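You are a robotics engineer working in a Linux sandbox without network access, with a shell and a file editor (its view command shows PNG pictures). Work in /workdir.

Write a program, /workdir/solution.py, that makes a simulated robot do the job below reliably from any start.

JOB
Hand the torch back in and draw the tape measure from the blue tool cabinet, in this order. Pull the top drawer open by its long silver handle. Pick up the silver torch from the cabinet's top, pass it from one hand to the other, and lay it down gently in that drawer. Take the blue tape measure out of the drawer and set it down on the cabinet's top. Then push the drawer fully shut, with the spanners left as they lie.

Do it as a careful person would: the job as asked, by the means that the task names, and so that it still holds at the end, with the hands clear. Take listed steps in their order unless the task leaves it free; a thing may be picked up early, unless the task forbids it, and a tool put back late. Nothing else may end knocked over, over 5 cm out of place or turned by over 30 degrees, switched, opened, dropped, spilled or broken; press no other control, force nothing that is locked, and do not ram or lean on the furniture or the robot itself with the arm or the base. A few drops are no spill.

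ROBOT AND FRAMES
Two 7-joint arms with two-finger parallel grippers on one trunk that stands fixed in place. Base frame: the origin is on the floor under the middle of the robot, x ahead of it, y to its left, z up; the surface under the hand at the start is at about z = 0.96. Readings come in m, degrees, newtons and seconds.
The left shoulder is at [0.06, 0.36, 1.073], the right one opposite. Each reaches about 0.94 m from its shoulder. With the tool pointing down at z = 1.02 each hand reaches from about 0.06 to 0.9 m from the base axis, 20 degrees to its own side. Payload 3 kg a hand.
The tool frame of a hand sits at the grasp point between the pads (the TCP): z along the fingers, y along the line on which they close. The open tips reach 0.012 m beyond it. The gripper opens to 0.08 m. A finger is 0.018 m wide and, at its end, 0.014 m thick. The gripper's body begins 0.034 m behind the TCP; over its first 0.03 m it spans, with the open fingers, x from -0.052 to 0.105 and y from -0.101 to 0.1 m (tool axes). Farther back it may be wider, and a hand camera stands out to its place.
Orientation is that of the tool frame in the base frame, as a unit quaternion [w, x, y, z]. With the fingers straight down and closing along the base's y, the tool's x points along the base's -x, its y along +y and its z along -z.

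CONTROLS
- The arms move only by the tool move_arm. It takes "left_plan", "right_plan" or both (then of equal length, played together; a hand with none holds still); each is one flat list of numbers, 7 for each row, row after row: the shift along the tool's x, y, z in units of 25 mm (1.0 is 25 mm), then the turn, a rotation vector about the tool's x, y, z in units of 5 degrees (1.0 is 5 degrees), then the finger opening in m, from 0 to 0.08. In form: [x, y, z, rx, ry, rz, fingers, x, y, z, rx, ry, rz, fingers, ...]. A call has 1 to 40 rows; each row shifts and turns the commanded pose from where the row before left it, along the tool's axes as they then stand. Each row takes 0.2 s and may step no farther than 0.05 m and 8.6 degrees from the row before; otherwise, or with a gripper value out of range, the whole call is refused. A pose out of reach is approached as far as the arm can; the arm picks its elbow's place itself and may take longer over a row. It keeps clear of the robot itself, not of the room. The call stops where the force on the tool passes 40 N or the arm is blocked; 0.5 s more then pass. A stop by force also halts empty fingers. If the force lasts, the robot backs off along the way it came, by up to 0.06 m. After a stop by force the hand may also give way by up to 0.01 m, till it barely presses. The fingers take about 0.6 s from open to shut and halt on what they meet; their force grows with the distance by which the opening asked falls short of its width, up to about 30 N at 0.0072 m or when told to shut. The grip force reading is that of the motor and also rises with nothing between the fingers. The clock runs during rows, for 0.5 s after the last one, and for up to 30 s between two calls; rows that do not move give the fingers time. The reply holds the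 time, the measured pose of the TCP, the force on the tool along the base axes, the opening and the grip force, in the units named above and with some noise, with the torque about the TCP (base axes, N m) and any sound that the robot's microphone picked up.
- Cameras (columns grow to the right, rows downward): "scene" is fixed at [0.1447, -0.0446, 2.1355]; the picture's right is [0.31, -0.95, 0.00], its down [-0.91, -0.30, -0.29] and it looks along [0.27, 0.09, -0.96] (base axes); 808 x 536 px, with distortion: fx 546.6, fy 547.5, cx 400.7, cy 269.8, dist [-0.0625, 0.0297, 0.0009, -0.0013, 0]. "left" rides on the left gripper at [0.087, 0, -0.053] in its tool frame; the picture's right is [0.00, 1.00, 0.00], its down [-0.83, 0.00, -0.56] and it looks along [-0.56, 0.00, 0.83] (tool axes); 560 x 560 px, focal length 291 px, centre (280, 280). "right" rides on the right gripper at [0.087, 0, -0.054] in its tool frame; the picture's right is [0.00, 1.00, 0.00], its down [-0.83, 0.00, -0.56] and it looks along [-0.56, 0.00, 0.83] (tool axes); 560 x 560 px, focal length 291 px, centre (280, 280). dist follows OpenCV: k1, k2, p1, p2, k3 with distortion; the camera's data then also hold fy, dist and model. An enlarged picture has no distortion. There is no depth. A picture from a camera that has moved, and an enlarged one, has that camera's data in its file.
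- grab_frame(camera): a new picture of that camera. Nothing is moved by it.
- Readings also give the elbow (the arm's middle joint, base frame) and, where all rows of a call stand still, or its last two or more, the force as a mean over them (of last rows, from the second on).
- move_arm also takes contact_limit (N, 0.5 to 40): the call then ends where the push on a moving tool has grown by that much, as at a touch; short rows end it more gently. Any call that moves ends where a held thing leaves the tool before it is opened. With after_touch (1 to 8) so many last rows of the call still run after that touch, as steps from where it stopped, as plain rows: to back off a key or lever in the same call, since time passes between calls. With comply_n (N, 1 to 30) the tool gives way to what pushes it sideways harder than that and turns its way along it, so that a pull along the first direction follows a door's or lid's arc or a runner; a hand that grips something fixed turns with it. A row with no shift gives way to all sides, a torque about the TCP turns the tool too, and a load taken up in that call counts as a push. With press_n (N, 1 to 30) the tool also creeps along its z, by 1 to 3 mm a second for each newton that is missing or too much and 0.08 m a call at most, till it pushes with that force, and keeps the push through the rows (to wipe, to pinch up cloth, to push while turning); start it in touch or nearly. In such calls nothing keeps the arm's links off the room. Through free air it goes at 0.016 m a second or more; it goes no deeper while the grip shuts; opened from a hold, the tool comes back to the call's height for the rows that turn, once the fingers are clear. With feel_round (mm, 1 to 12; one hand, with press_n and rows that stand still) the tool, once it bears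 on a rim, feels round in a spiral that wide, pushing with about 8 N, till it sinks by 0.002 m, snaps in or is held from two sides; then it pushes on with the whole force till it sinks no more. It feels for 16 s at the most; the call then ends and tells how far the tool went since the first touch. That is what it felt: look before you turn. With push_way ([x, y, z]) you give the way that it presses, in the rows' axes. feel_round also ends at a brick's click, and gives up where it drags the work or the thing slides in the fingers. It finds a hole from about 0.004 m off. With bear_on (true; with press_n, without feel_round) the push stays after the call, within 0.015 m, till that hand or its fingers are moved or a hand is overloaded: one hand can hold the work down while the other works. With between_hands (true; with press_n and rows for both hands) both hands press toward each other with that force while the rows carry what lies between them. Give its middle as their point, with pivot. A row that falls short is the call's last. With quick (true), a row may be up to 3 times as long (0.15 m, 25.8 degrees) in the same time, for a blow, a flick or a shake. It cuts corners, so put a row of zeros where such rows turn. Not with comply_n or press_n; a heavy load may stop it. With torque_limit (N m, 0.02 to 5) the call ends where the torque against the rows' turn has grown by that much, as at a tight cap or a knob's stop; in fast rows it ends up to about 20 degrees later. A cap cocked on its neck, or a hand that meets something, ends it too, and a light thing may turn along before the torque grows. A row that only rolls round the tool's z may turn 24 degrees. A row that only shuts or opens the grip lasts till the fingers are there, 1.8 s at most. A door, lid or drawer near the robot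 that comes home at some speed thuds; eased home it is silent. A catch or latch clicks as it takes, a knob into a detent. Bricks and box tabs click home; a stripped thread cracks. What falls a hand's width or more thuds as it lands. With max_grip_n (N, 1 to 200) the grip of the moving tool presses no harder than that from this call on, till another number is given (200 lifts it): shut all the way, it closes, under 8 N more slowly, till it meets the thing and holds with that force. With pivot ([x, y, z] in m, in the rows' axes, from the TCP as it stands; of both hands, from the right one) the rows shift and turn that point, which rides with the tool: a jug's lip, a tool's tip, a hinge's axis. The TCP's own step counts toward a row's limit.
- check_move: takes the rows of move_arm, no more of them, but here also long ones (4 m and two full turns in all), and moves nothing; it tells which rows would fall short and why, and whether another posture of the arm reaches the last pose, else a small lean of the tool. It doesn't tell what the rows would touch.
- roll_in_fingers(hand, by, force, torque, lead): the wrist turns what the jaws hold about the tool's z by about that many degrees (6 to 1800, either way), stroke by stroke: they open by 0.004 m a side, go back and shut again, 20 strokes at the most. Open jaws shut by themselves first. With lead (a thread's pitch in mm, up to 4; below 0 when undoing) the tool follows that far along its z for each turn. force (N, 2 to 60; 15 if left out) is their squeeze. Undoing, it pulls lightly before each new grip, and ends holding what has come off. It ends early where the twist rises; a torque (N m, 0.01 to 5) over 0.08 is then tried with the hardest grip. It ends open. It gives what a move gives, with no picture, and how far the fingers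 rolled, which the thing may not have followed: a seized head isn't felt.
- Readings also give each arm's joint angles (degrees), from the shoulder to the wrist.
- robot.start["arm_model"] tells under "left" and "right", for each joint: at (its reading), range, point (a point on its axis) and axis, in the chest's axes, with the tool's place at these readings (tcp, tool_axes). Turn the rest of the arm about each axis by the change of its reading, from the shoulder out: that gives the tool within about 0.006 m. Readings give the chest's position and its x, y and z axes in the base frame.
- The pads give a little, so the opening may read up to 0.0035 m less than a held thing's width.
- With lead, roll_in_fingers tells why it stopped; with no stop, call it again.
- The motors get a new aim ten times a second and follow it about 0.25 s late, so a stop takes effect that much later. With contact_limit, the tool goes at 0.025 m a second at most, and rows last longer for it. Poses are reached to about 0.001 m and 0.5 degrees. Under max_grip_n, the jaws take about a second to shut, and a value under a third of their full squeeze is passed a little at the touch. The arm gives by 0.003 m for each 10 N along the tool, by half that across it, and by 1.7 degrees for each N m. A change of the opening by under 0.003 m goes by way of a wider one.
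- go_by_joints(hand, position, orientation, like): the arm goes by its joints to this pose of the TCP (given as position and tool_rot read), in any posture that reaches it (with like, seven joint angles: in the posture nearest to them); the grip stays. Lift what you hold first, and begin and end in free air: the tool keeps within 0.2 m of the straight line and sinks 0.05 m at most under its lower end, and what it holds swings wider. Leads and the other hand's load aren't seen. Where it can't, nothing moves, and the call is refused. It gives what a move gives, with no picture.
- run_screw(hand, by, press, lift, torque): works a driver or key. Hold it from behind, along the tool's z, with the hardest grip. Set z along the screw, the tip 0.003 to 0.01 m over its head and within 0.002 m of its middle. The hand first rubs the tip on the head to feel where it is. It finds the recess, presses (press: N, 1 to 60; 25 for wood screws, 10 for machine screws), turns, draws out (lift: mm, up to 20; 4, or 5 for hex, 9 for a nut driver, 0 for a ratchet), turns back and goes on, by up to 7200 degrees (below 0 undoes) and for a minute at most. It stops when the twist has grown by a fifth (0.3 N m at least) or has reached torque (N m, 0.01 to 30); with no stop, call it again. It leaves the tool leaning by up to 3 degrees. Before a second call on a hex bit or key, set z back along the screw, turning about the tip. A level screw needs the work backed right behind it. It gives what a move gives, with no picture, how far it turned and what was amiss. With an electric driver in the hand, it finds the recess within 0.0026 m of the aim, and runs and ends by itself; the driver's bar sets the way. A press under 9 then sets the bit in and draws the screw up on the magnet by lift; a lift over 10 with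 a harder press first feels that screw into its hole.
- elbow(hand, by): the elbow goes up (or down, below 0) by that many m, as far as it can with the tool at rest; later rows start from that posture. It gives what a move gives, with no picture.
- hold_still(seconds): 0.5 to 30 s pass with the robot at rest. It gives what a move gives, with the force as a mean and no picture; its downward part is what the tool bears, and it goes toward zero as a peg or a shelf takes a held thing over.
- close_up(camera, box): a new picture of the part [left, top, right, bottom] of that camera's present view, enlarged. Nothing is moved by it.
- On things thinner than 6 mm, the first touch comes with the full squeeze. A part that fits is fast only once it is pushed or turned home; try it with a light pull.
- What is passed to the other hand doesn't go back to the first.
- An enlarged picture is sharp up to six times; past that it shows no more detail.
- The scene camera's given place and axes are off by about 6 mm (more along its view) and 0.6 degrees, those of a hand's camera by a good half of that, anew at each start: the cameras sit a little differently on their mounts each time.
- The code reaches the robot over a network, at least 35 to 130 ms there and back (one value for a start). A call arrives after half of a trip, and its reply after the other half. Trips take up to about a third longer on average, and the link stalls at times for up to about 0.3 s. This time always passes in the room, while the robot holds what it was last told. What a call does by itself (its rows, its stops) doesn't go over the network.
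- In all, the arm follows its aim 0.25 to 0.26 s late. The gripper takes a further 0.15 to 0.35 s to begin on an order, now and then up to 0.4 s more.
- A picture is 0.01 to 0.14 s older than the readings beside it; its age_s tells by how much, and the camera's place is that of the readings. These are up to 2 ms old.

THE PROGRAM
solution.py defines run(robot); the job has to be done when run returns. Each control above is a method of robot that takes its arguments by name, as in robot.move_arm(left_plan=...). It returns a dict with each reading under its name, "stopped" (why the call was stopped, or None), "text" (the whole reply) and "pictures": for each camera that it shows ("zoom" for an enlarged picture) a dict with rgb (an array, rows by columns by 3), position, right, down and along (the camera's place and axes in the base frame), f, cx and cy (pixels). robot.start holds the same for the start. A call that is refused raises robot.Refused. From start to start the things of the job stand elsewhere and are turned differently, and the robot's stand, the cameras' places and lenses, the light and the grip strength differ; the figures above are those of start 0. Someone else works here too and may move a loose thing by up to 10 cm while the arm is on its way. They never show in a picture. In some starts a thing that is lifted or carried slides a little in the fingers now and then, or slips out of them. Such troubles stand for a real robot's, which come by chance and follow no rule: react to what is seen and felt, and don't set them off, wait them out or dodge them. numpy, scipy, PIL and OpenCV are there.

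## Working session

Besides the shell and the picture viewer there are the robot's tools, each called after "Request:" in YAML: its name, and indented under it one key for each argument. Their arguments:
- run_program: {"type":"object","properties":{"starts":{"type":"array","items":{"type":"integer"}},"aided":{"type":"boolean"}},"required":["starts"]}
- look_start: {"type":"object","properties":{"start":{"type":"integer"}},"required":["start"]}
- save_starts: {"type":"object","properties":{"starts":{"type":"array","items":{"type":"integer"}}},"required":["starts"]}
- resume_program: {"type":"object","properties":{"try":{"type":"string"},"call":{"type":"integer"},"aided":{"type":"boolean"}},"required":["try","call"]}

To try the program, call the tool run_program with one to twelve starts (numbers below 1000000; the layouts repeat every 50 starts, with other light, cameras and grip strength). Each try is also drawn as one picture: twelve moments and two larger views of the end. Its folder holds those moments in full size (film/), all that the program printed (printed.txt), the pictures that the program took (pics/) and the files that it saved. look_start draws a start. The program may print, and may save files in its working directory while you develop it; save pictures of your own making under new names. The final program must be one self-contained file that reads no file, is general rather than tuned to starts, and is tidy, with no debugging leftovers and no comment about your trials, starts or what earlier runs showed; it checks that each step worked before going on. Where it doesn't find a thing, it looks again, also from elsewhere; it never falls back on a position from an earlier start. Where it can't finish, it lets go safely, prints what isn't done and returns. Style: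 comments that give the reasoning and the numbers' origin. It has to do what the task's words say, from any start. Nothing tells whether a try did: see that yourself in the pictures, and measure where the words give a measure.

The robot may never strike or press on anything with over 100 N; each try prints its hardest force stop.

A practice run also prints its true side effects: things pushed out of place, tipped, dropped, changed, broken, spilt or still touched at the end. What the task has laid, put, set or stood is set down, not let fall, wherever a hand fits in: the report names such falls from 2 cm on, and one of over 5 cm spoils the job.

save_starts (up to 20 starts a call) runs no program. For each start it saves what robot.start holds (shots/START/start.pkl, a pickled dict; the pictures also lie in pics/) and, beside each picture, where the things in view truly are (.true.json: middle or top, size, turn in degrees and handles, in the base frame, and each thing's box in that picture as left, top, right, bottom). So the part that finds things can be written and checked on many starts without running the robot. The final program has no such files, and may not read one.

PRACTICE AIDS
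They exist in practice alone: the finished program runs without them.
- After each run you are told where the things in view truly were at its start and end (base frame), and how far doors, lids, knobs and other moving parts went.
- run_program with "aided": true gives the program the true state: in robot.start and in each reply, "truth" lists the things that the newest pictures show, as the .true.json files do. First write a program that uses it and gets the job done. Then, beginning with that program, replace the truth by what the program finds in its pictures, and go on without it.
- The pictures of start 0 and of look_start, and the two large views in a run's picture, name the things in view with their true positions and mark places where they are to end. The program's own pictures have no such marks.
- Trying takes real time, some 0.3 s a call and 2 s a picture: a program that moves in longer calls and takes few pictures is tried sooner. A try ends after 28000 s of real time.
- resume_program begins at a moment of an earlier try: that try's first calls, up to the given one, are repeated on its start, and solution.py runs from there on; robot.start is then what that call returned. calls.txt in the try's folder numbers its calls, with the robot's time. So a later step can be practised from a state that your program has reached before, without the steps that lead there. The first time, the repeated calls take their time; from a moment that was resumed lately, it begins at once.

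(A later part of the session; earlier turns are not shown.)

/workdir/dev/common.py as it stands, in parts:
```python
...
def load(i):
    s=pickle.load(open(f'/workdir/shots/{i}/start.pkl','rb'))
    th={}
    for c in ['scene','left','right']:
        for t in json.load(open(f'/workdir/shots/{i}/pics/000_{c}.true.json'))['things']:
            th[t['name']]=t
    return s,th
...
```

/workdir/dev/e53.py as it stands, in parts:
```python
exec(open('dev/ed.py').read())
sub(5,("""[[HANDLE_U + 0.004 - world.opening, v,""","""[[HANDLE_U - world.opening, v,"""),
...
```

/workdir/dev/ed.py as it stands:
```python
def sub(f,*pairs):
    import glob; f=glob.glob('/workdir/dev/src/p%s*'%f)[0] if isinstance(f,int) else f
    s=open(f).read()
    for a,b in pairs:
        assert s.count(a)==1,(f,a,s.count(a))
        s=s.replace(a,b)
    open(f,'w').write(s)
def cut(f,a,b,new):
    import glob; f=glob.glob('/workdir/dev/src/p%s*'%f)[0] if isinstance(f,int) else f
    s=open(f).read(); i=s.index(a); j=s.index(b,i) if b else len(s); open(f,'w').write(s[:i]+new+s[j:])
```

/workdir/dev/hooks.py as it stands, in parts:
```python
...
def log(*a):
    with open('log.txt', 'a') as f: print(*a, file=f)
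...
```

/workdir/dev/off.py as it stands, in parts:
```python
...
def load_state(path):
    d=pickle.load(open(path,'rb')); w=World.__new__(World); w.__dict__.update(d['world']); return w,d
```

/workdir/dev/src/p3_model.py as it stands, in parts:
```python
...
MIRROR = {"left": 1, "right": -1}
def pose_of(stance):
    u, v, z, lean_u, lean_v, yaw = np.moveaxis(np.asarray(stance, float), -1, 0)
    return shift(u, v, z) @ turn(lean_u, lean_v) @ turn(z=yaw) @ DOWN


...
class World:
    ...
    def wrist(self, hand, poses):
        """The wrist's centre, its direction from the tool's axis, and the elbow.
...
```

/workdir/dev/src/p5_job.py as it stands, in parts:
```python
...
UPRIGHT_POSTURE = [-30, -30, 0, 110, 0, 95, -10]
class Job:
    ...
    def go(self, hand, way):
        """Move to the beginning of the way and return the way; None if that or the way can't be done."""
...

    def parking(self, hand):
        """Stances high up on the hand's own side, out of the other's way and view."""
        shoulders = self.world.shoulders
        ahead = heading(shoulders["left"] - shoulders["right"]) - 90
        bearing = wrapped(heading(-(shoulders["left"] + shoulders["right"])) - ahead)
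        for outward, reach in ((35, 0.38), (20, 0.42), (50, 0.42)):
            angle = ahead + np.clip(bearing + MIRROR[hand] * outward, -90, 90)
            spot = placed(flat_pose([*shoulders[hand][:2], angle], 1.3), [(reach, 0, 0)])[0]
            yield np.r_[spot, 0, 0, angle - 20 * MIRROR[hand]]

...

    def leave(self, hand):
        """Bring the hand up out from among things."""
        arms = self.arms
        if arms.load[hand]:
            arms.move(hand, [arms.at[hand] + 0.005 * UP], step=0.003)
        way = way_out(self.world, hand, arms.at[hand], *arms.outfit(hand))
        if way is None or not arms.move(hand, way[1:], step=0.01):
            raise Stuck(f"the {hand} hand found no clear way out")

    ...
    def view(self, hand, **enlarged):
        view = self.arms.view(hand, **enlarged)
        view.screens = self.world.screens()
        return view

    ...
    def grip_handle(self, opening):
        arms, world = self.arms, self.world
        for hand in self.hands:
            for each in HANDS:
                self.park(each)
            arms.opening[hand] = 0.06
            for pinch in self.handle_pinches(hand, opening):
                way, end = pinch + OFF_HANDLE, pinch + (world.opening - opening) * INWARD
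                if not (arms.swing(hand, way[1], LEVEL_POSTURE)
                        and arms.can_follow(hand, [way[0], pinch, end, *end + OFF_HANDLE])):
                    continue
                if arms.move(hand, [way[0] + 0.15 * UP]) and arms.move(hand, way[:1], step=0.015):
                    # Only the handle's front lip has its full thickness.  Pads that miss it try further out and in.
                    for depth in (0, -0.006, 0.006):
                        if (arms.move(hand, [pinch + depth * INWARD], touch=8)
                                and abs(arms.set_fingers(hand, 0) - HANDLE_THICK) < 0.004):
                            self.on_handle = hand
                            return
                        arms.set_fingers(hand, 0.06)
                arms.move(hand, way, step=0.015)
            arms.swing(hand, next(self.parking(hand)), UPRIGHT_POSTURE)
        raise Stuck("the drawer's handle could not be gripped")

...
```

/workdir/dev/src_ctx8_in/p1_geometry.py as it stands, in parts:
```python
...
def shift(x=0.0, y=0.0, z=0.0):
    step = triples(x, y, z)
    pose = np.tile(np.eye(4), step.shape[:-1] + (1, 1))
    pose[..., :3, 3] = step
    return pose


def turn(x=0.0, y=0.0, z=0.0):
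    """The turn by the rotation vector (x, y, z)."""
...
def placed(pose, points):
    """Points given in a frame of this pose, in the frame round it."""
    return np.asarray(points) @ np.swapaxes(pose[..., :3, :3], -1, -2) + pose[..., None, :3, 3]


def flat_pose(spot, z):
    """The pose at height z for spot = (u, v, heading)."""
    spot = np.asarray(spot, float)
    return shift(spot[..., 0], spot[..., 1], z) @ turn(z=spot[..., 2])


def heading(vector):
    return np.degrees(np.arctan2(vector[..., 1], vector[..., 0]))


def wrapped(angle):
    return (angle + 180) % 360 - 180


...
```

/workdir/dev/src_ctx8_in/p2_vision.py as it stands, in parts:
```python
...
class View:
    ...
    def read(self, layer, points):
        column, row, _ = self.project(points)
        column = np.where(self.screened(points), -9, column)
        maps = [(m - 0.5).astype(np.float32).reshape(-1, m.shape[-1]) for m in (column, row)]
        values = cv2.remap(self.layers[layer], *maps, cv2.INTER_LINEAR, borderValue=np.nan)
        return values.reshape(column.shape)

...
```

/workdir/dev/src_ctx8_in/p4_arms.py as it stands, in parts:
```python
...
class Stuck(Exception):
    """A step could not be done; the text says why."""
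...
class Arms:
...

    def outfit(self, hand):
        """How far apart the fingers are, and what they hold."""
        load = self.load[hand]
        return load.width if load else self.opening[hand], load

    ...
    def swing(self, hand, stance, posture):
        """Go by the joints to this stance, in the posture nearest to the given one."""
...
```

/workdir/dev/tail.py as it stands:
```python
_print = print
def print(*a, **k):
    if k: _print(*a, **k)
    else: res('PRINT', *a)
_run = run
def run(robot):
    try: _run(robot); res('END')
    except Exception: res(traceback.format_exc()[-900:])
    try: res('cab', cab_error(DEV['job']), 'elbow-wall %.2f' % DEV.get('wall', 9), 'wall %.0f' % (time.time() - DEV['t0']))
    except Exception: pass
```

Request:
run_program:
  starts: [80851,46963,30483,63394,8488,13074,53406,43835,17854,78503,36042,16576]
  aided: true

```text
start 80851: the program ran to its end; ended at 666 s after 309 calls; force stops 0; side effects: none; picture: runs/049_start80851/film.png
truly, at the start (base frame, m): top tool cabinet drawer middle [0.671, 0.01, 0.872], slid to 0.0 (shut 0.0, open 0.375); torch middle [0.663, 0.101, 0.982], turned -20.0 degrees; tool cabinet top top [0.77, 0.01, 0.96], turned -90.0 degrees; oil can middle [0.67, -0.24, 1.053], turned -80.0 degrees; second tool cabinet drawer middle [0.671, 0.01, 0.779], slid to 0.0 (shut 0.0, open 0.375)
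truly, at the end (base frame, m): top tool cabinet drawer middle [0.671, 0.01, 0.872], slid to 0.0 (shut 0.0, open 0.375); torch middle [0.725, 0.107, 0.872], turned 5.0 degrees; tape measure middle [0.72, 0.012, 0.976], turned -14.0 degrees; tool cabinet top top [0.77, 0.01, 0.96], turned -90.0 degrees; polisher switch middle [0.565, -0.67, 0.933], turned to 0.0 degrees (shut 0.0, open 90.0)
truly, parts that move: top tool cabinet drawer slides from 0 (shut) to 375 (open) mm: 0 at the start, 0 to 369 on the way, 0 at the end; second tool cabinet drawer slides from 0 (shut) to 375 (open) mm: 0 at the start, 0 to 0 on the way, 0 at the end; polisher switch turns from 0 (shut) to 90 (open) degrees: 0 at the start, 0 to 0 on the way, 0 at the end

start 46963: the program ran to its end; ended at 297 s after 152 calls; force stops 0; side effects: none; picture: runs/049_start46963/film.png
truly, at the start (base frame, m): top tool cabinet drawer middle [0.671, 0.01, 0.872], slid to 0.0 (shut 0.0, open 0.375); torch middle [0.691, 0.266, 0.982], turned -37.0 degrees; tool cabinet top top [0.77, 0.01, 0.96], turned -90.0 degrees; oil can middle [0.601, -0.18, 1.053], turned -80.0 degrees; measuring jug middle [0.9, -0.23, 1.032], turned -60.0 degrees
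truly, at the end (base frame, m): top tool cabinet drawer middle [0.671, 0.01, 0.872], slid to 0.0 (shut 0.0, open 0.375); torch middle [0.674, 0.091, 0.871], turned -8.0 degrees; tape measure middle [0.72, 0.016, 0.993], turned -160.0 degrees; tool cabinet top top [0.77, 0.01, 0.96], turned -90.0 degrees; polisher switch middle [0.565, -0.67, 0.933], turned to 0.0 degrees (shut 0.0, open 90.0)
truly, parts that move: top tool cabinet drawer slides from 0 (shut) to 375 (open) mm: 0 at the start, 0 to 367.3 on the way, 0 at the end; second tool cabinet drawer slides from 0 (shut) to 375 (open) mm: 0 at the start, 0 to 0 on the way, 0 at the end; third tool cabinet drawer slides from 0 (shut) to 375 (open) mm: 0 at the start, 0 to 0 on the way, 0 at the end; fourth tool cabinet drawer slides from 0 (shut) to 375 (open) mm: 0 at the start, 0 to 0 on the way, 0 at the end; vice screw bar turns from 0 (shut) to 200 (open) degrees: 0 at the start, 0 to 0 on the way, 0 at the end; vice jaw slides from 0 (shut) to 80 (open) mm: 0 at the start, 0 to 0 on the way, 0 at the end; polisher switch turns from 0 (shut) to 90 (open) degrees: 0 at the start, 0 to 0 on the way, 0 at the end

start 30483: the program ran to its end; ended at 256 s after 121 calls; force stops 0; side effects: none; picture: runs/049_start30483/film.png
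truly, at the start (base frame, m): top tool cabinet drawer middle [0.721, 0.11, 0.872], slid to 0.0 (shut 0.0, open 0.375); torch middle [0.682, 0.247, 0.982], turned -128.0 degrees; tool cabinet top top [0.82, 0.11, 0.96], turned -90.0 degrees; oil can middle [0.72, 0.019, 1.053], turned -80.0 degrees
truly, at the end (base frame, m): top tool cabinet drawer middle [0.721, 0.11, 0.872], slid to -0.0 (shut 0.0, open 0.375); torch middle [0.736, 0.199, 0.872], turned 2.0 degrees; tape measure middle [0.666, 0.157, 0.993], turned 162.0 degrees; tool cabinet top top [0.82, 0.11, 0.96], turned -90.0 degrees; polisher switch middle [0.615, -0.57, 0.933], turned to 0.0 degrees (shut 0.0, open 90.0)
truly, parts that move: top tool cabinet drawer slides from 0 (shut) to 375 (open) mm: 0 at the start, 0 to 370.6 on the way, -0 at the end; polisher switch turns from 0 (shut) to 90 (open) degrees: 0 at the start, 0 to 0 on the way, 0 at the end; second tool cabinet drawer slides from 0 (shut) to 375 (open) mm: 0 at the start, 0 to 0 on the way, 0 at the end; third tool cabinet drawer slides from 0 (shut) to 375 (open) mm: 0 at the start, 0 to 0 on the way, 0 at the end; fourth tool cabinet drawer slides from 0 (shut) to 375 (open) mm: 0 at the start, 0 to 0 on the way, 0 at the end

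start 63394: the program ran to its end; ended at 257 s after 124 calls; force stops 0; side effects: none; picture: runs/049_start63394/film.png
truly, at the start (base frame, m): top tool cabinet drawer middle [0.621, -0.04, 0.872], slid to 0.0 (shut 0.0, open 0.375); torch middle [0.55, 0.07, 0.982], turned -115.0 degrees; tool cabinet top top [0.72, -0.04, 0.96], turned -90.0 degrees; oil can middle [0.62, -0.195, 1.053], turned -80.0 degrees; measuring jug middle [0.85, -0.28, 1.032], turned -60.0 degrees
truly, at the end (base frame, m): top tool cabinet drawer middle [0.621, -0.04, 0.872], slid to -0.0 (shut 0.0, open 0.375); torch middle [0.685, 0.057, 0.871], turned -175.0 degrees; tape measure middle [0.673, -0.039, 0.993], turned 95.0 degrees; tool cabinet top top [0.72, -0.04, 0.96], turned -90.0 degrees; polisher switch middle [0.515, -0.72, 0.933], turned to 0.0 degrees (shut 0.0, open 90.0)
truly, parts that move: top tool cabinet drawer slides from 0 (shut) to 375 (open) mm: 0 at the start, 0 to 306 on the way, -0 at the end; polisher switch turns from 0 (shut) to 90 (open) degrees: 0 at the start, 0 to 0 on the way, 0 at the end

start 8488: the program ran to its end; ended at 328 s after 171 calls; force stops 0; side effects: none; picture: runs/049_start8488/film.png
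truly, at the start (base frame, m): top tool cabinet drawer middle [0.621, 0.06, 0.872], slid to 0.0 (shut 0.0, open 0.375); torch middle [0.766, 0.142, 0.982], turned -46.0 degrees; tool cabinet top top [0.72, 0.06, 0.96], turned -90.0 degrees; oil can middle [0.62, -0.185, 1.053], turned -80.0 degrees; measuring jug middle [0.85, -0.18, 1.032], turned -60.0 degrees
truly, at the end (base frame, m): top tool cabinet drawer middle [0.621, 0.06, 0.872], slid to 0.0 (shut 0.0, open 0.375); torch middle [0.685, -0.048, 0.868], turned 164.0 degrees; tape measure middle [0.675, 0.058, 0.993], turned 27.0 degrees; tool cabinet top top [0.72, 0.06, 0.96], turned -90.0 degrees; polisher switch middle [0.515, -0.62, 0.933], turned to 0.0 degrees (shut 0.0, open 90.0)
truly, parts that move: top tool cabinet drawer slides from 0 (shut) to 375 (open) mm: 0 at the start, 0 to 304.3 on the way, 0 at the end; polisher switch turns from 0 (shut) to 90 (open) degrees: 0 at the start, 0 to 0 on the way, 0 at the end

start 13074: the program ran to its end; ended at 270 s after 132 calls; force stops 0; side effects: none; picture: runs/049_start13074/film.png
truly, at the start (base frame, m): top tool cabinet drawer middle [0.621, -0.04, 0.872], slid to 0.0 (shut 0.0, open 0.375); torch middle [0.689, 0.064, 0.982], turned 33.0 degrees; tool cabinet top top [0.72, -0.04, 0.96], turned -90.0 degrees; oil can middle [0.62, -0.297, 1.053], turned -80.0 degrees; measuring jug middle [0.85, -0.28, 1.032], turned -60.0 degrees
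truly, at the end (base frame, m): top tool cabinet drawer middle [0.621, -0.04, 0.872], slid to -0.0 (shut 0.0, open 0.375); torch middle [0.635, -0.139, 0.872], turned -171.0 degrees; tape measure middle [0.676, -0.042, 0.993], turned 81.0 degrees; tool cabinet top top [0.72, -0.04, 0.96], turned -90.0 degrees; polisher switch middle [0.515, -0.72, 0.933], turned to 0.0 degrees (shut 0.0, open 90.0)
truly, parts that move: top tool cabinet drawer slides from 0 (shut) to 375 (open) mm: 0 at the start, 0 to 309.2 on the way, -0 at the end; polisher switch turns from 0 (shut) to 90 (open) degrees: 0 at the start, 0 to 0 on the way, 0 at the end

start 53406: the program ran to its end; ended at 333 s after 159 calls; force stops 0; side effects: none; picture: runs/049_start53406/film.png
truly, at the start (base frame, m): top tool cabinet drawer middle [0.771, -0.04, 0.872], slid to 0.0 (shut 0.0, open 0.375); torch middle [0.824, 0.18, 0.982], turned -143.0 degrees; tool cabinet top top [0.87, -0.04, 0.96], turned -90.0 degrees; oil can middle [0.722, -0.23, 1.053], turned -80.0 degrees
truly, at the end (base frame, m): top tool cabinet drawer middle [0.771, -0.04, 0.872], slid to -0.0 (shut 0.0, open 0.375); tape measure middle [0.833, -0.041, 0.993], turned -18.0 degrees; tool cabinet top top [0.87, -0.04, 0.96], turned -90.0 degrees
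truly, parts that move: top tool cabinet drawer slides from 0 (shut) to 375 (open) mm: 0 at the start, 0 to 369.7 on the way, -0 at the end; second tool cabinet drawer slides from 0 (shut) to 375 (open) mm: 0 at the start, 0 to 0 on the way, 0 at the end; third tool cabinet drawer slides from 0 (shut) to 375 (open) mm: 0 at the start, 0 to 0 on the way, 0 at the end; fourth tool cabinet drawer slides from 0 (shut) to 375 (open) mm: 0 at the start, 0 to 0 on the way, 0 at the end

start 43835: the program ran to its end; ended at 341 s after 164 calls; force stops 0; side effects: none; picture: runs/049_start43835/film.png
truly, at the start (base frame, m): top tool cabinet drawer middle [0.621, 0.01, 0.872], slid to 0.0 (shut 0.0, open 0.375); torch middle [0.776, 0.088, 0.982], turned -31.0 degrees; tool cabinet top top [0.72, 0.01, 0.96], turned -90.0 degrees; oil can middle [0.551, -0.18, 1.053], turned -80.0 degrees; measuring jug middle [0.85, -0.23, 1.032], turned -60.0 degrees
truly, at the end (base frame, m): top tool cabinet drawer middle [0.621, 0.01, 0.872], slid to 0.0 (shut 0.0, open 0.375); torch middle [0.697, -0.083, 0.871], turned 172.0 degrees; tape measure middle [0.676, 0.011, 0.993], turned -16.0 degrees; tool cabinet top top [0.72, 0.01, 0.96], turned -90.0 degrees; polisher switch middle [0.515, -0.67, 0.933], turned to 0.0 degrees (shut 0.0, open 90.0)
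truly, parts that move: top tool cabinet drawer slides from 0 (shut) to 375 (open) mm: 0 at the start, 0 to 329.3 on the way, 0 at the end; polisher switch turns from 0 (shut) to 90 (open) degrees: 0 at the start, 0 to 0 on the way, 0 at the end

start 17854: the program ran to its end; ended at 247 s after 120 calls; force stops 0; side effects: none; picture: runs/049_start17854/film.png
truly, at the start (base frame, m): top tool cabinet drawer middle [0.621, 0.06, 0.872], slid to 0.0 (shut 0.0, open 0.375); torch middle [0.779, 0.157, 0.982], turned -65.0 degrees; tool cabinet top top [0.72, 0.06, 0.96], turned -90.0 degrees; oil can middle [0.62, -0.194, 1.053], turned -80.0 degrees; measuring jug middle [0.85, -0.18, 1.032], turned -60.0 degrees
truly, at the end (base frame, m): top tool cabinet drawer middle [0.621, 0.06, 0.872], slid to -0.0 (shut 0.0, open 0.375); torch middle [0.687, -0.033, 0.871], turned 161.0 degrees; tape measure middle [0.669, 0.057, 0.993], turned 10.0 degrees; tool cabinet top top [0.72, 0.06, 0.96], turned -90.0 degrees; polisher switch middle [0.515, -0.62, 0.933], turned to 0.0 degrees (shut 0.0, open 90.0)
truly, parts that move: top tool cabinet drawer slides from 0 (shut) to 375 (open) mm: 0 at the start, 0 to 307.3 on the way, -0 at the end; polisher switch turns from 0 (shut) to 90 (open) degrees: 0 at the start, 0 to 0 on the way, 0 at the end

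start 78503: the program ran to its end; ended at 255 s after 124 calls; force stops 0; side effects: none; picture: runs/049_start78503/film.png
truly, at the start (base frame, m): top tool cabinet drawer middle [0.621, 0.01, 0.872], slid to 0.0 (shut 0.0, open 0.375); torch middle [0.672, 0.206, 0.982], turned -86.0 degrees; tool cabinet top top [0.72, 0.01, 0.96], turned -90.0 degrees; oil can middle [0.62, -0.133, 1.053], turned -80.0 degrees; measuring jug middle [0.85, -0.23, 1.032], turned -60.0 degrees
truly, at the end (base frame, m): top tool cabinet drawer middle [0.621, 0.01, 0.872], slid to 0.0 (shut 0.0, open 0.375); torch middle [0.705, -0.091, 0.871], turned 166.0 degrees; tape measure middle [0.668, 0.034, 0.993], turned -179.0 degrees; tool cabinet top top [0.72, 0.01, 0.96], turned -90.0 degrees; polisher switch middle [0.515, -0.67, 0.933], turned to 0.0 degrees (shut 0.0, open 90.0)
truly, parts that move: top tool cabinet drawer slides from 0 (shut) to 375 (open) mm: 0 at the start, 0 to 329.9 on the way, 0 at the end; polisher switch turns from 0 (shut) to 90 (open) degrees: 0 at the start, 0 to 0 on the way, 0 at the end; vice screw bar turns from 0 (shut) to 200 (open) degrees: 0 at the start, 0 to 0 on the way, 0 at the end; vice jaw slides from 0 (shut) to 80 (open) mm: 0 at the start, 0 to 0 on the way, 0 at the end; polisher mop turns from 0 (shut) to 360 (open) degrees: 0 at the start, 0 to 0 on the way, 0 at the end

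start 36042: the program ran to its end; ended at 341 s after 177 calls; force stops 0; side effects: none; picture: runs/049_start36042/film.png
truly, at the start (base frame, m): top tool cabinet drawer middle [0.621, 0.01, 0.872], slid to 0.0 (shut 0.0, open 0.375); torch middle [0.599, 0.295, 0.982], turned 16.0 degrees; tool cabinet top top [0.72, 0.01, 0.96], turned -90.0 degrees; oil can middle [0.62, -0.246, 1.053], turned -80.0 degrees
truly, at the end (base frame, m): top tool cabinet drawer middle [0.621, 0.01, 0.872], slid to -0.0 (shut 0.0, open 0.375); tape measure middle [0.674, 0.011, 0.993], turned -121.0 degrees; tool cabinet top top [0.72, 0.01, 0.96], turned -90.0 degrees; polisher switch middle [0.515, -0.67, 0.933], turned to 0.0 degrees (shut 0.0, open 90.0)
truly, parts that move: top tool cabinet drawer slides from 0 (shut) to 375 (open) mm: 0 at the start, 0 to 330.3 on the way, -0 at the end; polisher switch turns from 0 (shut) to 90 (open) degrees: 0 at the start, 0 to 0 on the way, 0 at the end; vice screw bar turns from 0 (shut) to 200 (open) degrees: 0 at the start, 0 to 0 on the way, 0 at the end; vice jaw slides from 0 (shut) to 80 (open) mm: 0 at the start, 0 to 0 on the way, 0 at the end

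start 16576: the program ran to its end; ended at 234 s after 118 calls; force stops 0; side effects: none; picture: runs/049_start16576/film.png
truly, at the start (base frame, m): top tool cabinet drawer middle [0.621, 0.01, 0.872], slid to 0.0 (shut 0.0, open 0.375); torch middle [0.65, 0.135, 0.982], turned -125.0 degrees; tool cabinet top top [0.72, 0.01, 0.96], turned -90.0 degrees; oil can middle [0.62, -0.145, 1.053], turned -80.0 degrees; measuring jug middle [0.85, -0.23, 1.032], turned -60.0 degrees
truly, at the end (base frame, m): top tool cabinet drawer middle [0.621, 0.01, 0.872], slid to 0.0 (shut 0.0, open 0.375); torch middle [0.633, 0.094, 0.872], turned -174.0 degrees; tape measure middle [0.681, 0.026, 0.993], turned -150.0 degrees; tool cabinet top top [0.72, 0.01, 0.96], turned -90.0 degrees; polisher switch middle [0.515, -0.67, 0.933], turned to 0.0 degrees (shut 0.0, open 90.0)
truly, parts that move: top tool cabinet drawer slides from 0 (shut) to 375 (open) mm: 0 at the start, 0 to 328.6 on the way, 0 at the end; vice jaw slides from 0 (shut) to 80 (open) mm: 0 at the start, 0 to 0 on the way, 0 at the end; polisher switch turns from 0 (shut) to 90 (open) degrees: 0 at the start, 0 to 0 on the way, 0 at the end
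```

```bash
cd /workdir; dev/sm 49 | cut -c1-170
```

```text
== 049_start8488
   open 0.304 depth -0.055 lat 0.077 yaw 41 err [1. 1.]
   #61 SLIP L [0.308 0.14 1.059]
   #83 SLIP L [0.177 0.136 1.04]
   #119 inhand [3.5 -2.4 18.6] yaw -4.8 tilt 121 M [-0.0
   #123 inhand [0.4 -1.9 6.6] yaw -2.1 tilt 126 M [-0.05
== 049_start13074
   open 0.309 depth -0.035 lat 0.075 yaw 82 err [2. 0.]
== 049_start16576
   open 0.328 depth -0.194 lat -0.224 yaw 180 err [-2. -1.]
== 049_start17854
   open 0.307 depth -0.213 lat 0.079 yaw 12 err [2. 2.]
== 049_start30483
   open 0.370 depth -0.039 lat -0.242 yaw -169 err [1. 1.]
== 049_start36042
   open 0.330 depth -0.117 lat -0.079 yaw -123 err [-0. 0.]
   #54 SLIP L [0.164 0.298 1.034]
   #97 SLIP R [-0.16 0.095 0.967]
== 049_start43835
   open 0.330 depth 0.040 lat 0.113 yaw -22 err [2. 2.]
   #86 SLIP R [-0.176 -0.082 0.989]
== 049_start46963
   open 0.367 depth -0.060 lat -0.072 yaw -130 err [-0. -2.]
   #74 t148 R n35 [-0.174 0.084 0.89] [-0. -0. 176.] w0.0417 F [-0.8, -0.2, -1.5] T4 STOP35: touch
   #75 t151 R n10 [-0.174 0.084 0.88] [-0. 1. 176.] w0.0417 F [0.4, 0.0, -0.2] T5 STOP10: touch
   #92 SLIP R [-0.075 -0.086 0.959]
   cab [-0.8 3.2 0.04] elbow-wall 0.28 wall 252
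== 049_start53406
   open 0.369 depth 0.009 lat -0.057 yaw -12 err [2. -1.]
   #63 SLIP L [0.118 0.181 1.048]
   #127 inhand [-2.8 -0.6 15.5] yaw 1.4 tilt 1 M [0.01, 
   #132 t269 L n17 [0.167 0.007 1.018] [-16. -46. 160.] w0.0320 F [-1.0, -0.3, -1.9] T4 STOP17: touch
   #133 t270 L n11 [0.167 0.008 1.018] [-16. -46. 160.] w0.0320 F [0.3, 0.6, -0.5] T5 STOP4: touch
   #141 t289 L n12 [-0.214 0.547 1.291] [-1. -3. -6.] w0.0799 F [-0.6, -0.2, 0.4] STOP10: the arm was blocked
   cab [-1.32 0.47 -0.03] elbow-wall 0.09 wall 283
== 049_start63394
   open 0.305 depth -0.222 lat -0.147 yaw 96 err [-2. 2.]
   cab [3.47 -0.92 0.18] elbow-wall 0.24 wall 217
== 049_start78503
   open 0.329 depth -0.172 lat 0.049 yaw 177 err [3. -1.]
== 049_start80851
   open 0.369 depth -0.167 lat -0.269 yaw -29 err [1. -1.]
   #101 SLIP L [-0.155 -0.25 0.943]
   #156 SLIP L [-0.185 -0.25 1.01]
   #221 t488 L n16 [0.188 0.01 1.007] [-21. 8. -110.] w0.0029 F [0.9, -0.2, 0.4] T4 STOP14: touch
   #221 inhand [13.2 -3.5 21.2] yaw 88.8 tilt 90 M [0.0,
   #248 SLIP L [0.183 0.012 1.058]
```

```bash
cd /workdir; awk '/^#133 /{p=1} /^#147 /{p=0} p' runs/049_start53406/log.txt | sed 's/ \+/ /g' | grep -v "view v\|>> look_again\|inhand" | cut -c1-260; sed -n 139,143p runs/049_start53406/calls.txt; ls runs/049_start53406/film; grep -l "was blocked" runs/0[34]*/log.txt | wc -l;  grep "was blocked" runs/04*/log.txt | sed 's/ \+/ /g' | cut -c1-230
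```

```text
#133 t270 L n11 [0.167 0.008 1.018] [-16. -46. 160.] w0.0320 F [0.3, 0.6, -0.5] q [-134 -45 158 83 20 7 -182] T5 stopped in row 4 (left hand): the force on the tool changed by as much as was asked; the commanded pose now lies on the row's line 
#134 t272 L n3 [0.167 0.009 1.018] [-16. -45. 160.] w0.0517 F [0.2, -0.7, -0.4] q [-134 -45 159 83 20 8 -182] 
>> leave ['left'] wall 254
#135 t274 L n10 [0.167 0.006 1.088] [-17. -45. 160.] w0.0517 F [0.3, -0.3, -0.1] q [-131 -41 153 80 21 16 -182] 
 find_tape [ 0.194 -0. 0.993 -19.007] q1.25 true [ 0.192 -0.001 0.993 -18.031 1. ] 5.8s
 note tape q1.25
<< now [ 0.194 -0. 0.993 -19.007] true [ 0.192 -0.001 0.993 -18.031 1. ]
 state shut_drawer call 137
>> shut_drawer [] wall 262
#139 t284 L n12 [0.033 0.198 1.161] [ -11. -30. -132.] w0.0799 F [-0.1, -0.4, 0.1] q [ -93 0 111 117 2 31 -115] 
#140 t287 L n12 [-0.115 0.407 1.239] [ -5. -14. -57.] w0.0799 F [-0.3, -0.1, 0.4] q [-132 35 141 123 -20 71 -41] 
#141 t289 L n12 [-0.214 0.547 1.291] [-1. -3. -6.] w0.0799 F [-0.6, -0.2, 0.4] q [-138 44 140 114 -26 98 -1] stopped in row 10 (left hand): the arm was blocked; the commanded pose is now the measured one 
#143 t291 L n4 [-0.177 0.516 1.3 ] [ 0. 0. -4.] w0.0799 F [-0.7, 0.2, 0.2] q [-133 35 138 107 -23 100 2] 
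#144 t295 L go_by [-0.177 0.516 1.3 ] [ 0. -0. -4.] w0.0799 F [-0.4, -0.5, -0.1] q [-22 -23 4 108 2 94 -22] 
#145 t299 R go_by [-0.432 -0.002 1.261] [ 0. -90. 90.] w0.0803 F [0.0, 0.0, -0.8] q [ 73 -45 22 154 -76 84 20] 
139 283.6 s move_arm
140 286.6 s move_arm
141 289.2 s move_arm
142 289.3 s check_move
143 290.7 s move_arm
00_0s.png
01_20s.png
02_39s.png
03_61s.png
04_84s.png
05_113s.png
06_144s.png
07_171s.png
08_211s.png
09_252s.png
10_299s.png
11_333s.png
5
runs/046_start47446/log.txt:#183 t366 L n11 [-0.025 -0.202 0.931] [-40. -53. 175.] w0.0722 F [-0.5, -0.4, 0.4] q [ -88 -55 138 109 15 -32 -120] T6 stopped in row 8 (left hand): the arm was blocked (forearm on something outside); t
runs/049_start53406/log.txt:#141 t289 L n12 [-0.214 0.547 1.291] [-1. -3. -6.] w0.0799 F [-0.6, -0.2, 0.4] q [-138 44 140 114 -26 98 -1] stopped in row 10 (left hand): the arm was blocked; the commanded pose is now the measured on
```

```bash
cd /workdir; cat > /tmp/t.py <<'EOF'
exec(open('dev/off.py').read())
import re
def fk(model,q):
    T=np.eye(4); pts=[]
    for p,a,at,qq in zip(model['point'],model['axis'],model['at'],q):
        pts.append(placed(T,[p])[0])
        T=T@shift(*p)@turn(*(np.array(a)*(qq-at)))@shift(*-np.array(p))
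    return np.array(pts),T
run='runs/049_start53406'
w,d=load_state(run+'/state_draw_tape.pkl'); st=d['start']; F=d['arms']['from_base']@shift(*st['chest position'])
print(w.shoulders)
for l in open(run+'/log.txt'):
    m=re.match(r'#(\d+) t\d+ (L) (\S+) \[(.*?)\] \[(.*?)\].* q \[(.*?)\]',l)
    if m:
        h='left'; s=np.array((m[4]+' '+m[5]).split(),float); q=np.array(m[6].split(),float)
        pts,T=fk(st['arm_model'][h],q); P=placed(F,pts); e=P[3]; wall=(1.16+.72*e[0]-e[1])/1.232
        if wall<.2 or int(m[1])>135: print(m[1],m[3],'elbow',e,'wall %.3f'%wall,'model',w.wrist(h,pose_of(s))[2],q)
EOF
OMP_NUM_THREADS=1 python3 /tmp/t.py; grep -h "elbow-wall" runs/04*/res.txt | sed 's/.*elbow-wall //' | cut -c1-4 | sort | head -8 | xargs
```

```text
{'left': array([-0.581,  0.401,  1.073]), 'right': array([-0.581, -0.319,  1.073])}
139 n12 elbow [-0.503  0.375  1.389] wall 0.343 model [-0.503  0.375  1.389] [ -93.    0.  111.  117.    2.   31. -115.]
140 n12 elbow [-0.628  0.531  1.369] wall 0.143 model [-0.642  0.397  1.394] [-132.   35.  141.  123.  -20.   71.  -41.]
141 n12 elbow [-0.675  0.557  1.344] wall 0.095 model [-0.655  0.369  1.39 ] [-138.   44.  140.  114.  -26.   98.   -1.]
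143 n4 elbow [-0.63   0.534  1.367] wall 0.140 model [-0.624  0.388  1.397] [-133.   35.  138.  107.  -23.  100.    2.]
144 go_by elbow [-0.623  0.378  1.396] wall 0.271 model [-0.624  0.388  1.397] [-22. -23.   4. 108.   2.  94. -22.]
0.09 0.13 0.17 0.17 0.18 0.18 0.18 0.19
```

```bash
cd /workdir; cat > /tmp/t.py <<'EOF'
exec(open('dev/off.py').read())
import re
def fk(model,q):
    T=np.eye(4); pts=[]
    for p,a,at,qq in zip(model['point'],model['axis'],model['at'],q):
        pts.append(placed(T,[p])[0])
        T=T@shift(*p)@turn(*(np.array(a)*(qq-at)))@shift(*-np.array(p))
    return np.array(pts),T
n=0
for run in sorted(glob.glob('runs/04*')):
    if not os.path.exists(run+'/state_hand_in_torch.pkl'): continue
    n+=1
    w,d=load_state(run+'/state_hand_in_torch.pkl'); st=d['start']; F=d['arms']['from_base']@shift(*st['chest position'])
    H=[]
    for l in open(run+'/log.txt'):
        m=re.match(r'#(\d+) t\d+ (L) (\S+) \[(.*?)\] \[(.*?)\].* q \[(.*?)\]',l)
        if m:
            q=np.array(m[6].split(),float); e=placed(F,fk(st['arm_model']['left'],q)[0])[3]
            H.append((m[1],m[3],q[:3].astype(int).tolist(),round((1.16+.72*e[0]-e[1])/1.232,2),m[4]))
    k=int(np.argmin([h[3] for h in H]))
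    if H[k][3]<.2: print(run[5:],[(h[1],h[2],float(h[3])) for h in H[max(0,k-3):k+1]])
print(n)
EOF
OMP_NUM_THREADS=1 python3 /tmp/t.py | cut -c1-200
```

```text
041_start224 [('n9', [-92, -27, 123], 0.56), ('n12', [-105, 48, 133], 0.2), ('elbow', [-150, 30, 163], 0.28), ('n10', [-139, 48, 139], 0.17)]
043_start255 [('n6', [22, 14, -19], 0.48), ('n12', [15, -25, -24], 0.29), ('n6', [7, -33, -24], 0.27), ('n12', [36, -49, -10], 0.18)]
045_start70691 [('n7', [8, 11, 8], 0.43), ('n12', [-5, -23, -4], 0.29), ('n6', [-11, -30, -9], 0.28), ('go_by', [89, -53, 28], 0.13)]
046_start44779 [('n12', [-3, -20, -14], 0.34), ('n6', [-12, -31, -17], 0.32), ('n12', [10, -55, -15], 0.21), ('n12', [35, -55, -10], 0.17)]
046_start47446 [('n7', [2, 34, -1], 0.49), ('n12', [-3, -16, -11], 0.32), ('n6', [-11, -30, -14], 0.28), ('n12', [14, -49, -8], 0.19)]
049_start13074 [('n7', [13, 30, -5], 0.53), ('n12', [5, -18, -14], 0.33), ('n6', [-3, -32, -18], 0.29), ('n12', [18, -54, -15], 0.18)]
049_start53406 [('n10', [-131, -41, 153], 0.54), ('n12', [-93, 0, 111], 0.34), ('n12', [-132, 35, 141], 0.14), ('n12', [-138, 44, 140], 0.1)]
049_start80851 [('n12', [44, -30, -7], 0.29), ('n12', [13, -43, -23], 0.24), ('n4', [9, -36, -29], 0.26), ('n12', [38, -52, -18], 0.18)]
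102
```

```bash
cd /workdir; cat > /tmp/e.py <<'EOF'
exec(open('dev/ed.py').read())
cut(5,'    def parking(self, hand):','    def leave(self, hand):','''    def aside(self, hand, outward, reach):
        """A stance high up, this many degrees outward of the way to the cabinet and this far from the shoulder."""
        shoulders = self.world.shoulders
        ahead = heading(shoulders["left"] - shoulders["right"]) - 90
        bearing = wrapped(heading(-(shoulders["left"] + shoulders["right"])) - ahead)
        angle = ahead + np.clip(bearing + MIRROR[hand] * outward, -90, 90)
        spot = placed(flat_pose([*shoulders[hand][:2], angle], 1.3), [(reach, 0, 0)])[0]
        return np.r_[spot, 0, 0, angle - 20 * MIRROR[hand]]

    def parking(self, hand):
        """Stances on the hand's own side, out of the other's way and view."""
        return [self.aside(hand, outward, reach) for outward, reach in ((35, 0.38), (20, 0.42), (50, 0.42))]

    def get_to(self, hand, stance):
        """Go to this high stance, and there unwind the arm if need be.  False if the hand can't get there."""
        arms = self.arms
        if np.linalg.norm((stance - arms.at[hand])[:3]) > 0.01 and self.go(hand, [stance]) is None:
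            return False
        if arms.wound_up(hand) and not arms.load[hand]:
            arms.swing(hand, arms.at[hand], UPRIGHT_POSTURE)
        return True

    def park(self, hand):
        # On its way out a wound-up arm would push its elbow towards the wall.
        if self.arms.wound_up(hand):
            self.get_to(hand, self.aside(hand, 0, 0.42))
        if not any(self.get_to(hand, stance) for stance in self.parking(hand)):
            raise Stuck(f"the {hand} hand could not be moved aside")

''')
sub(5,('next(self.parking(hand))','self.parking(hand)[0]'))
sub(4,('''    def outfit(self, hand):''','''    def wound_up(self, hand):
        """An upper arm that has passed the vertical leaves two joints half a turn off, near their stops."""
        return abs(self.reply[hand + "_joint angles"][2]) > 90

    def outfit(self, hand):'''))
EOF
python3 /tmp/e.py; awk 'length>120' dev/src/*.py; dev/build.sh dev/tail.py; grep -n "self.park(" dev/src/p5_job.py; python3 -c "
import random; random.seed(808); print([random.randrange(1000,99999) for _ in range(34)])"
```

```text
241:                self.park(each)
303:        self.park(hand)
336:        self.park(OTHER[hand])
394:                self.park(OTHER[grasp.hand])
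527:            self.park(taker)
549:                self.park(giver)
621:                self.park(OTHER[hand])
624:            self.park(hand)
[48760, 60347, 86191, 38257, 95467, 17973, 58699, 32042, 46988, 51829, 64826, 33108, 71029, 83408, 24977, 2513, 36139, 9959, 92880, 47198, 6432, 76985, 14824, 78937, 28534, 69206, 36699, 75092, 82978, 11011, 89967, 78283, 68109, 5383]
```

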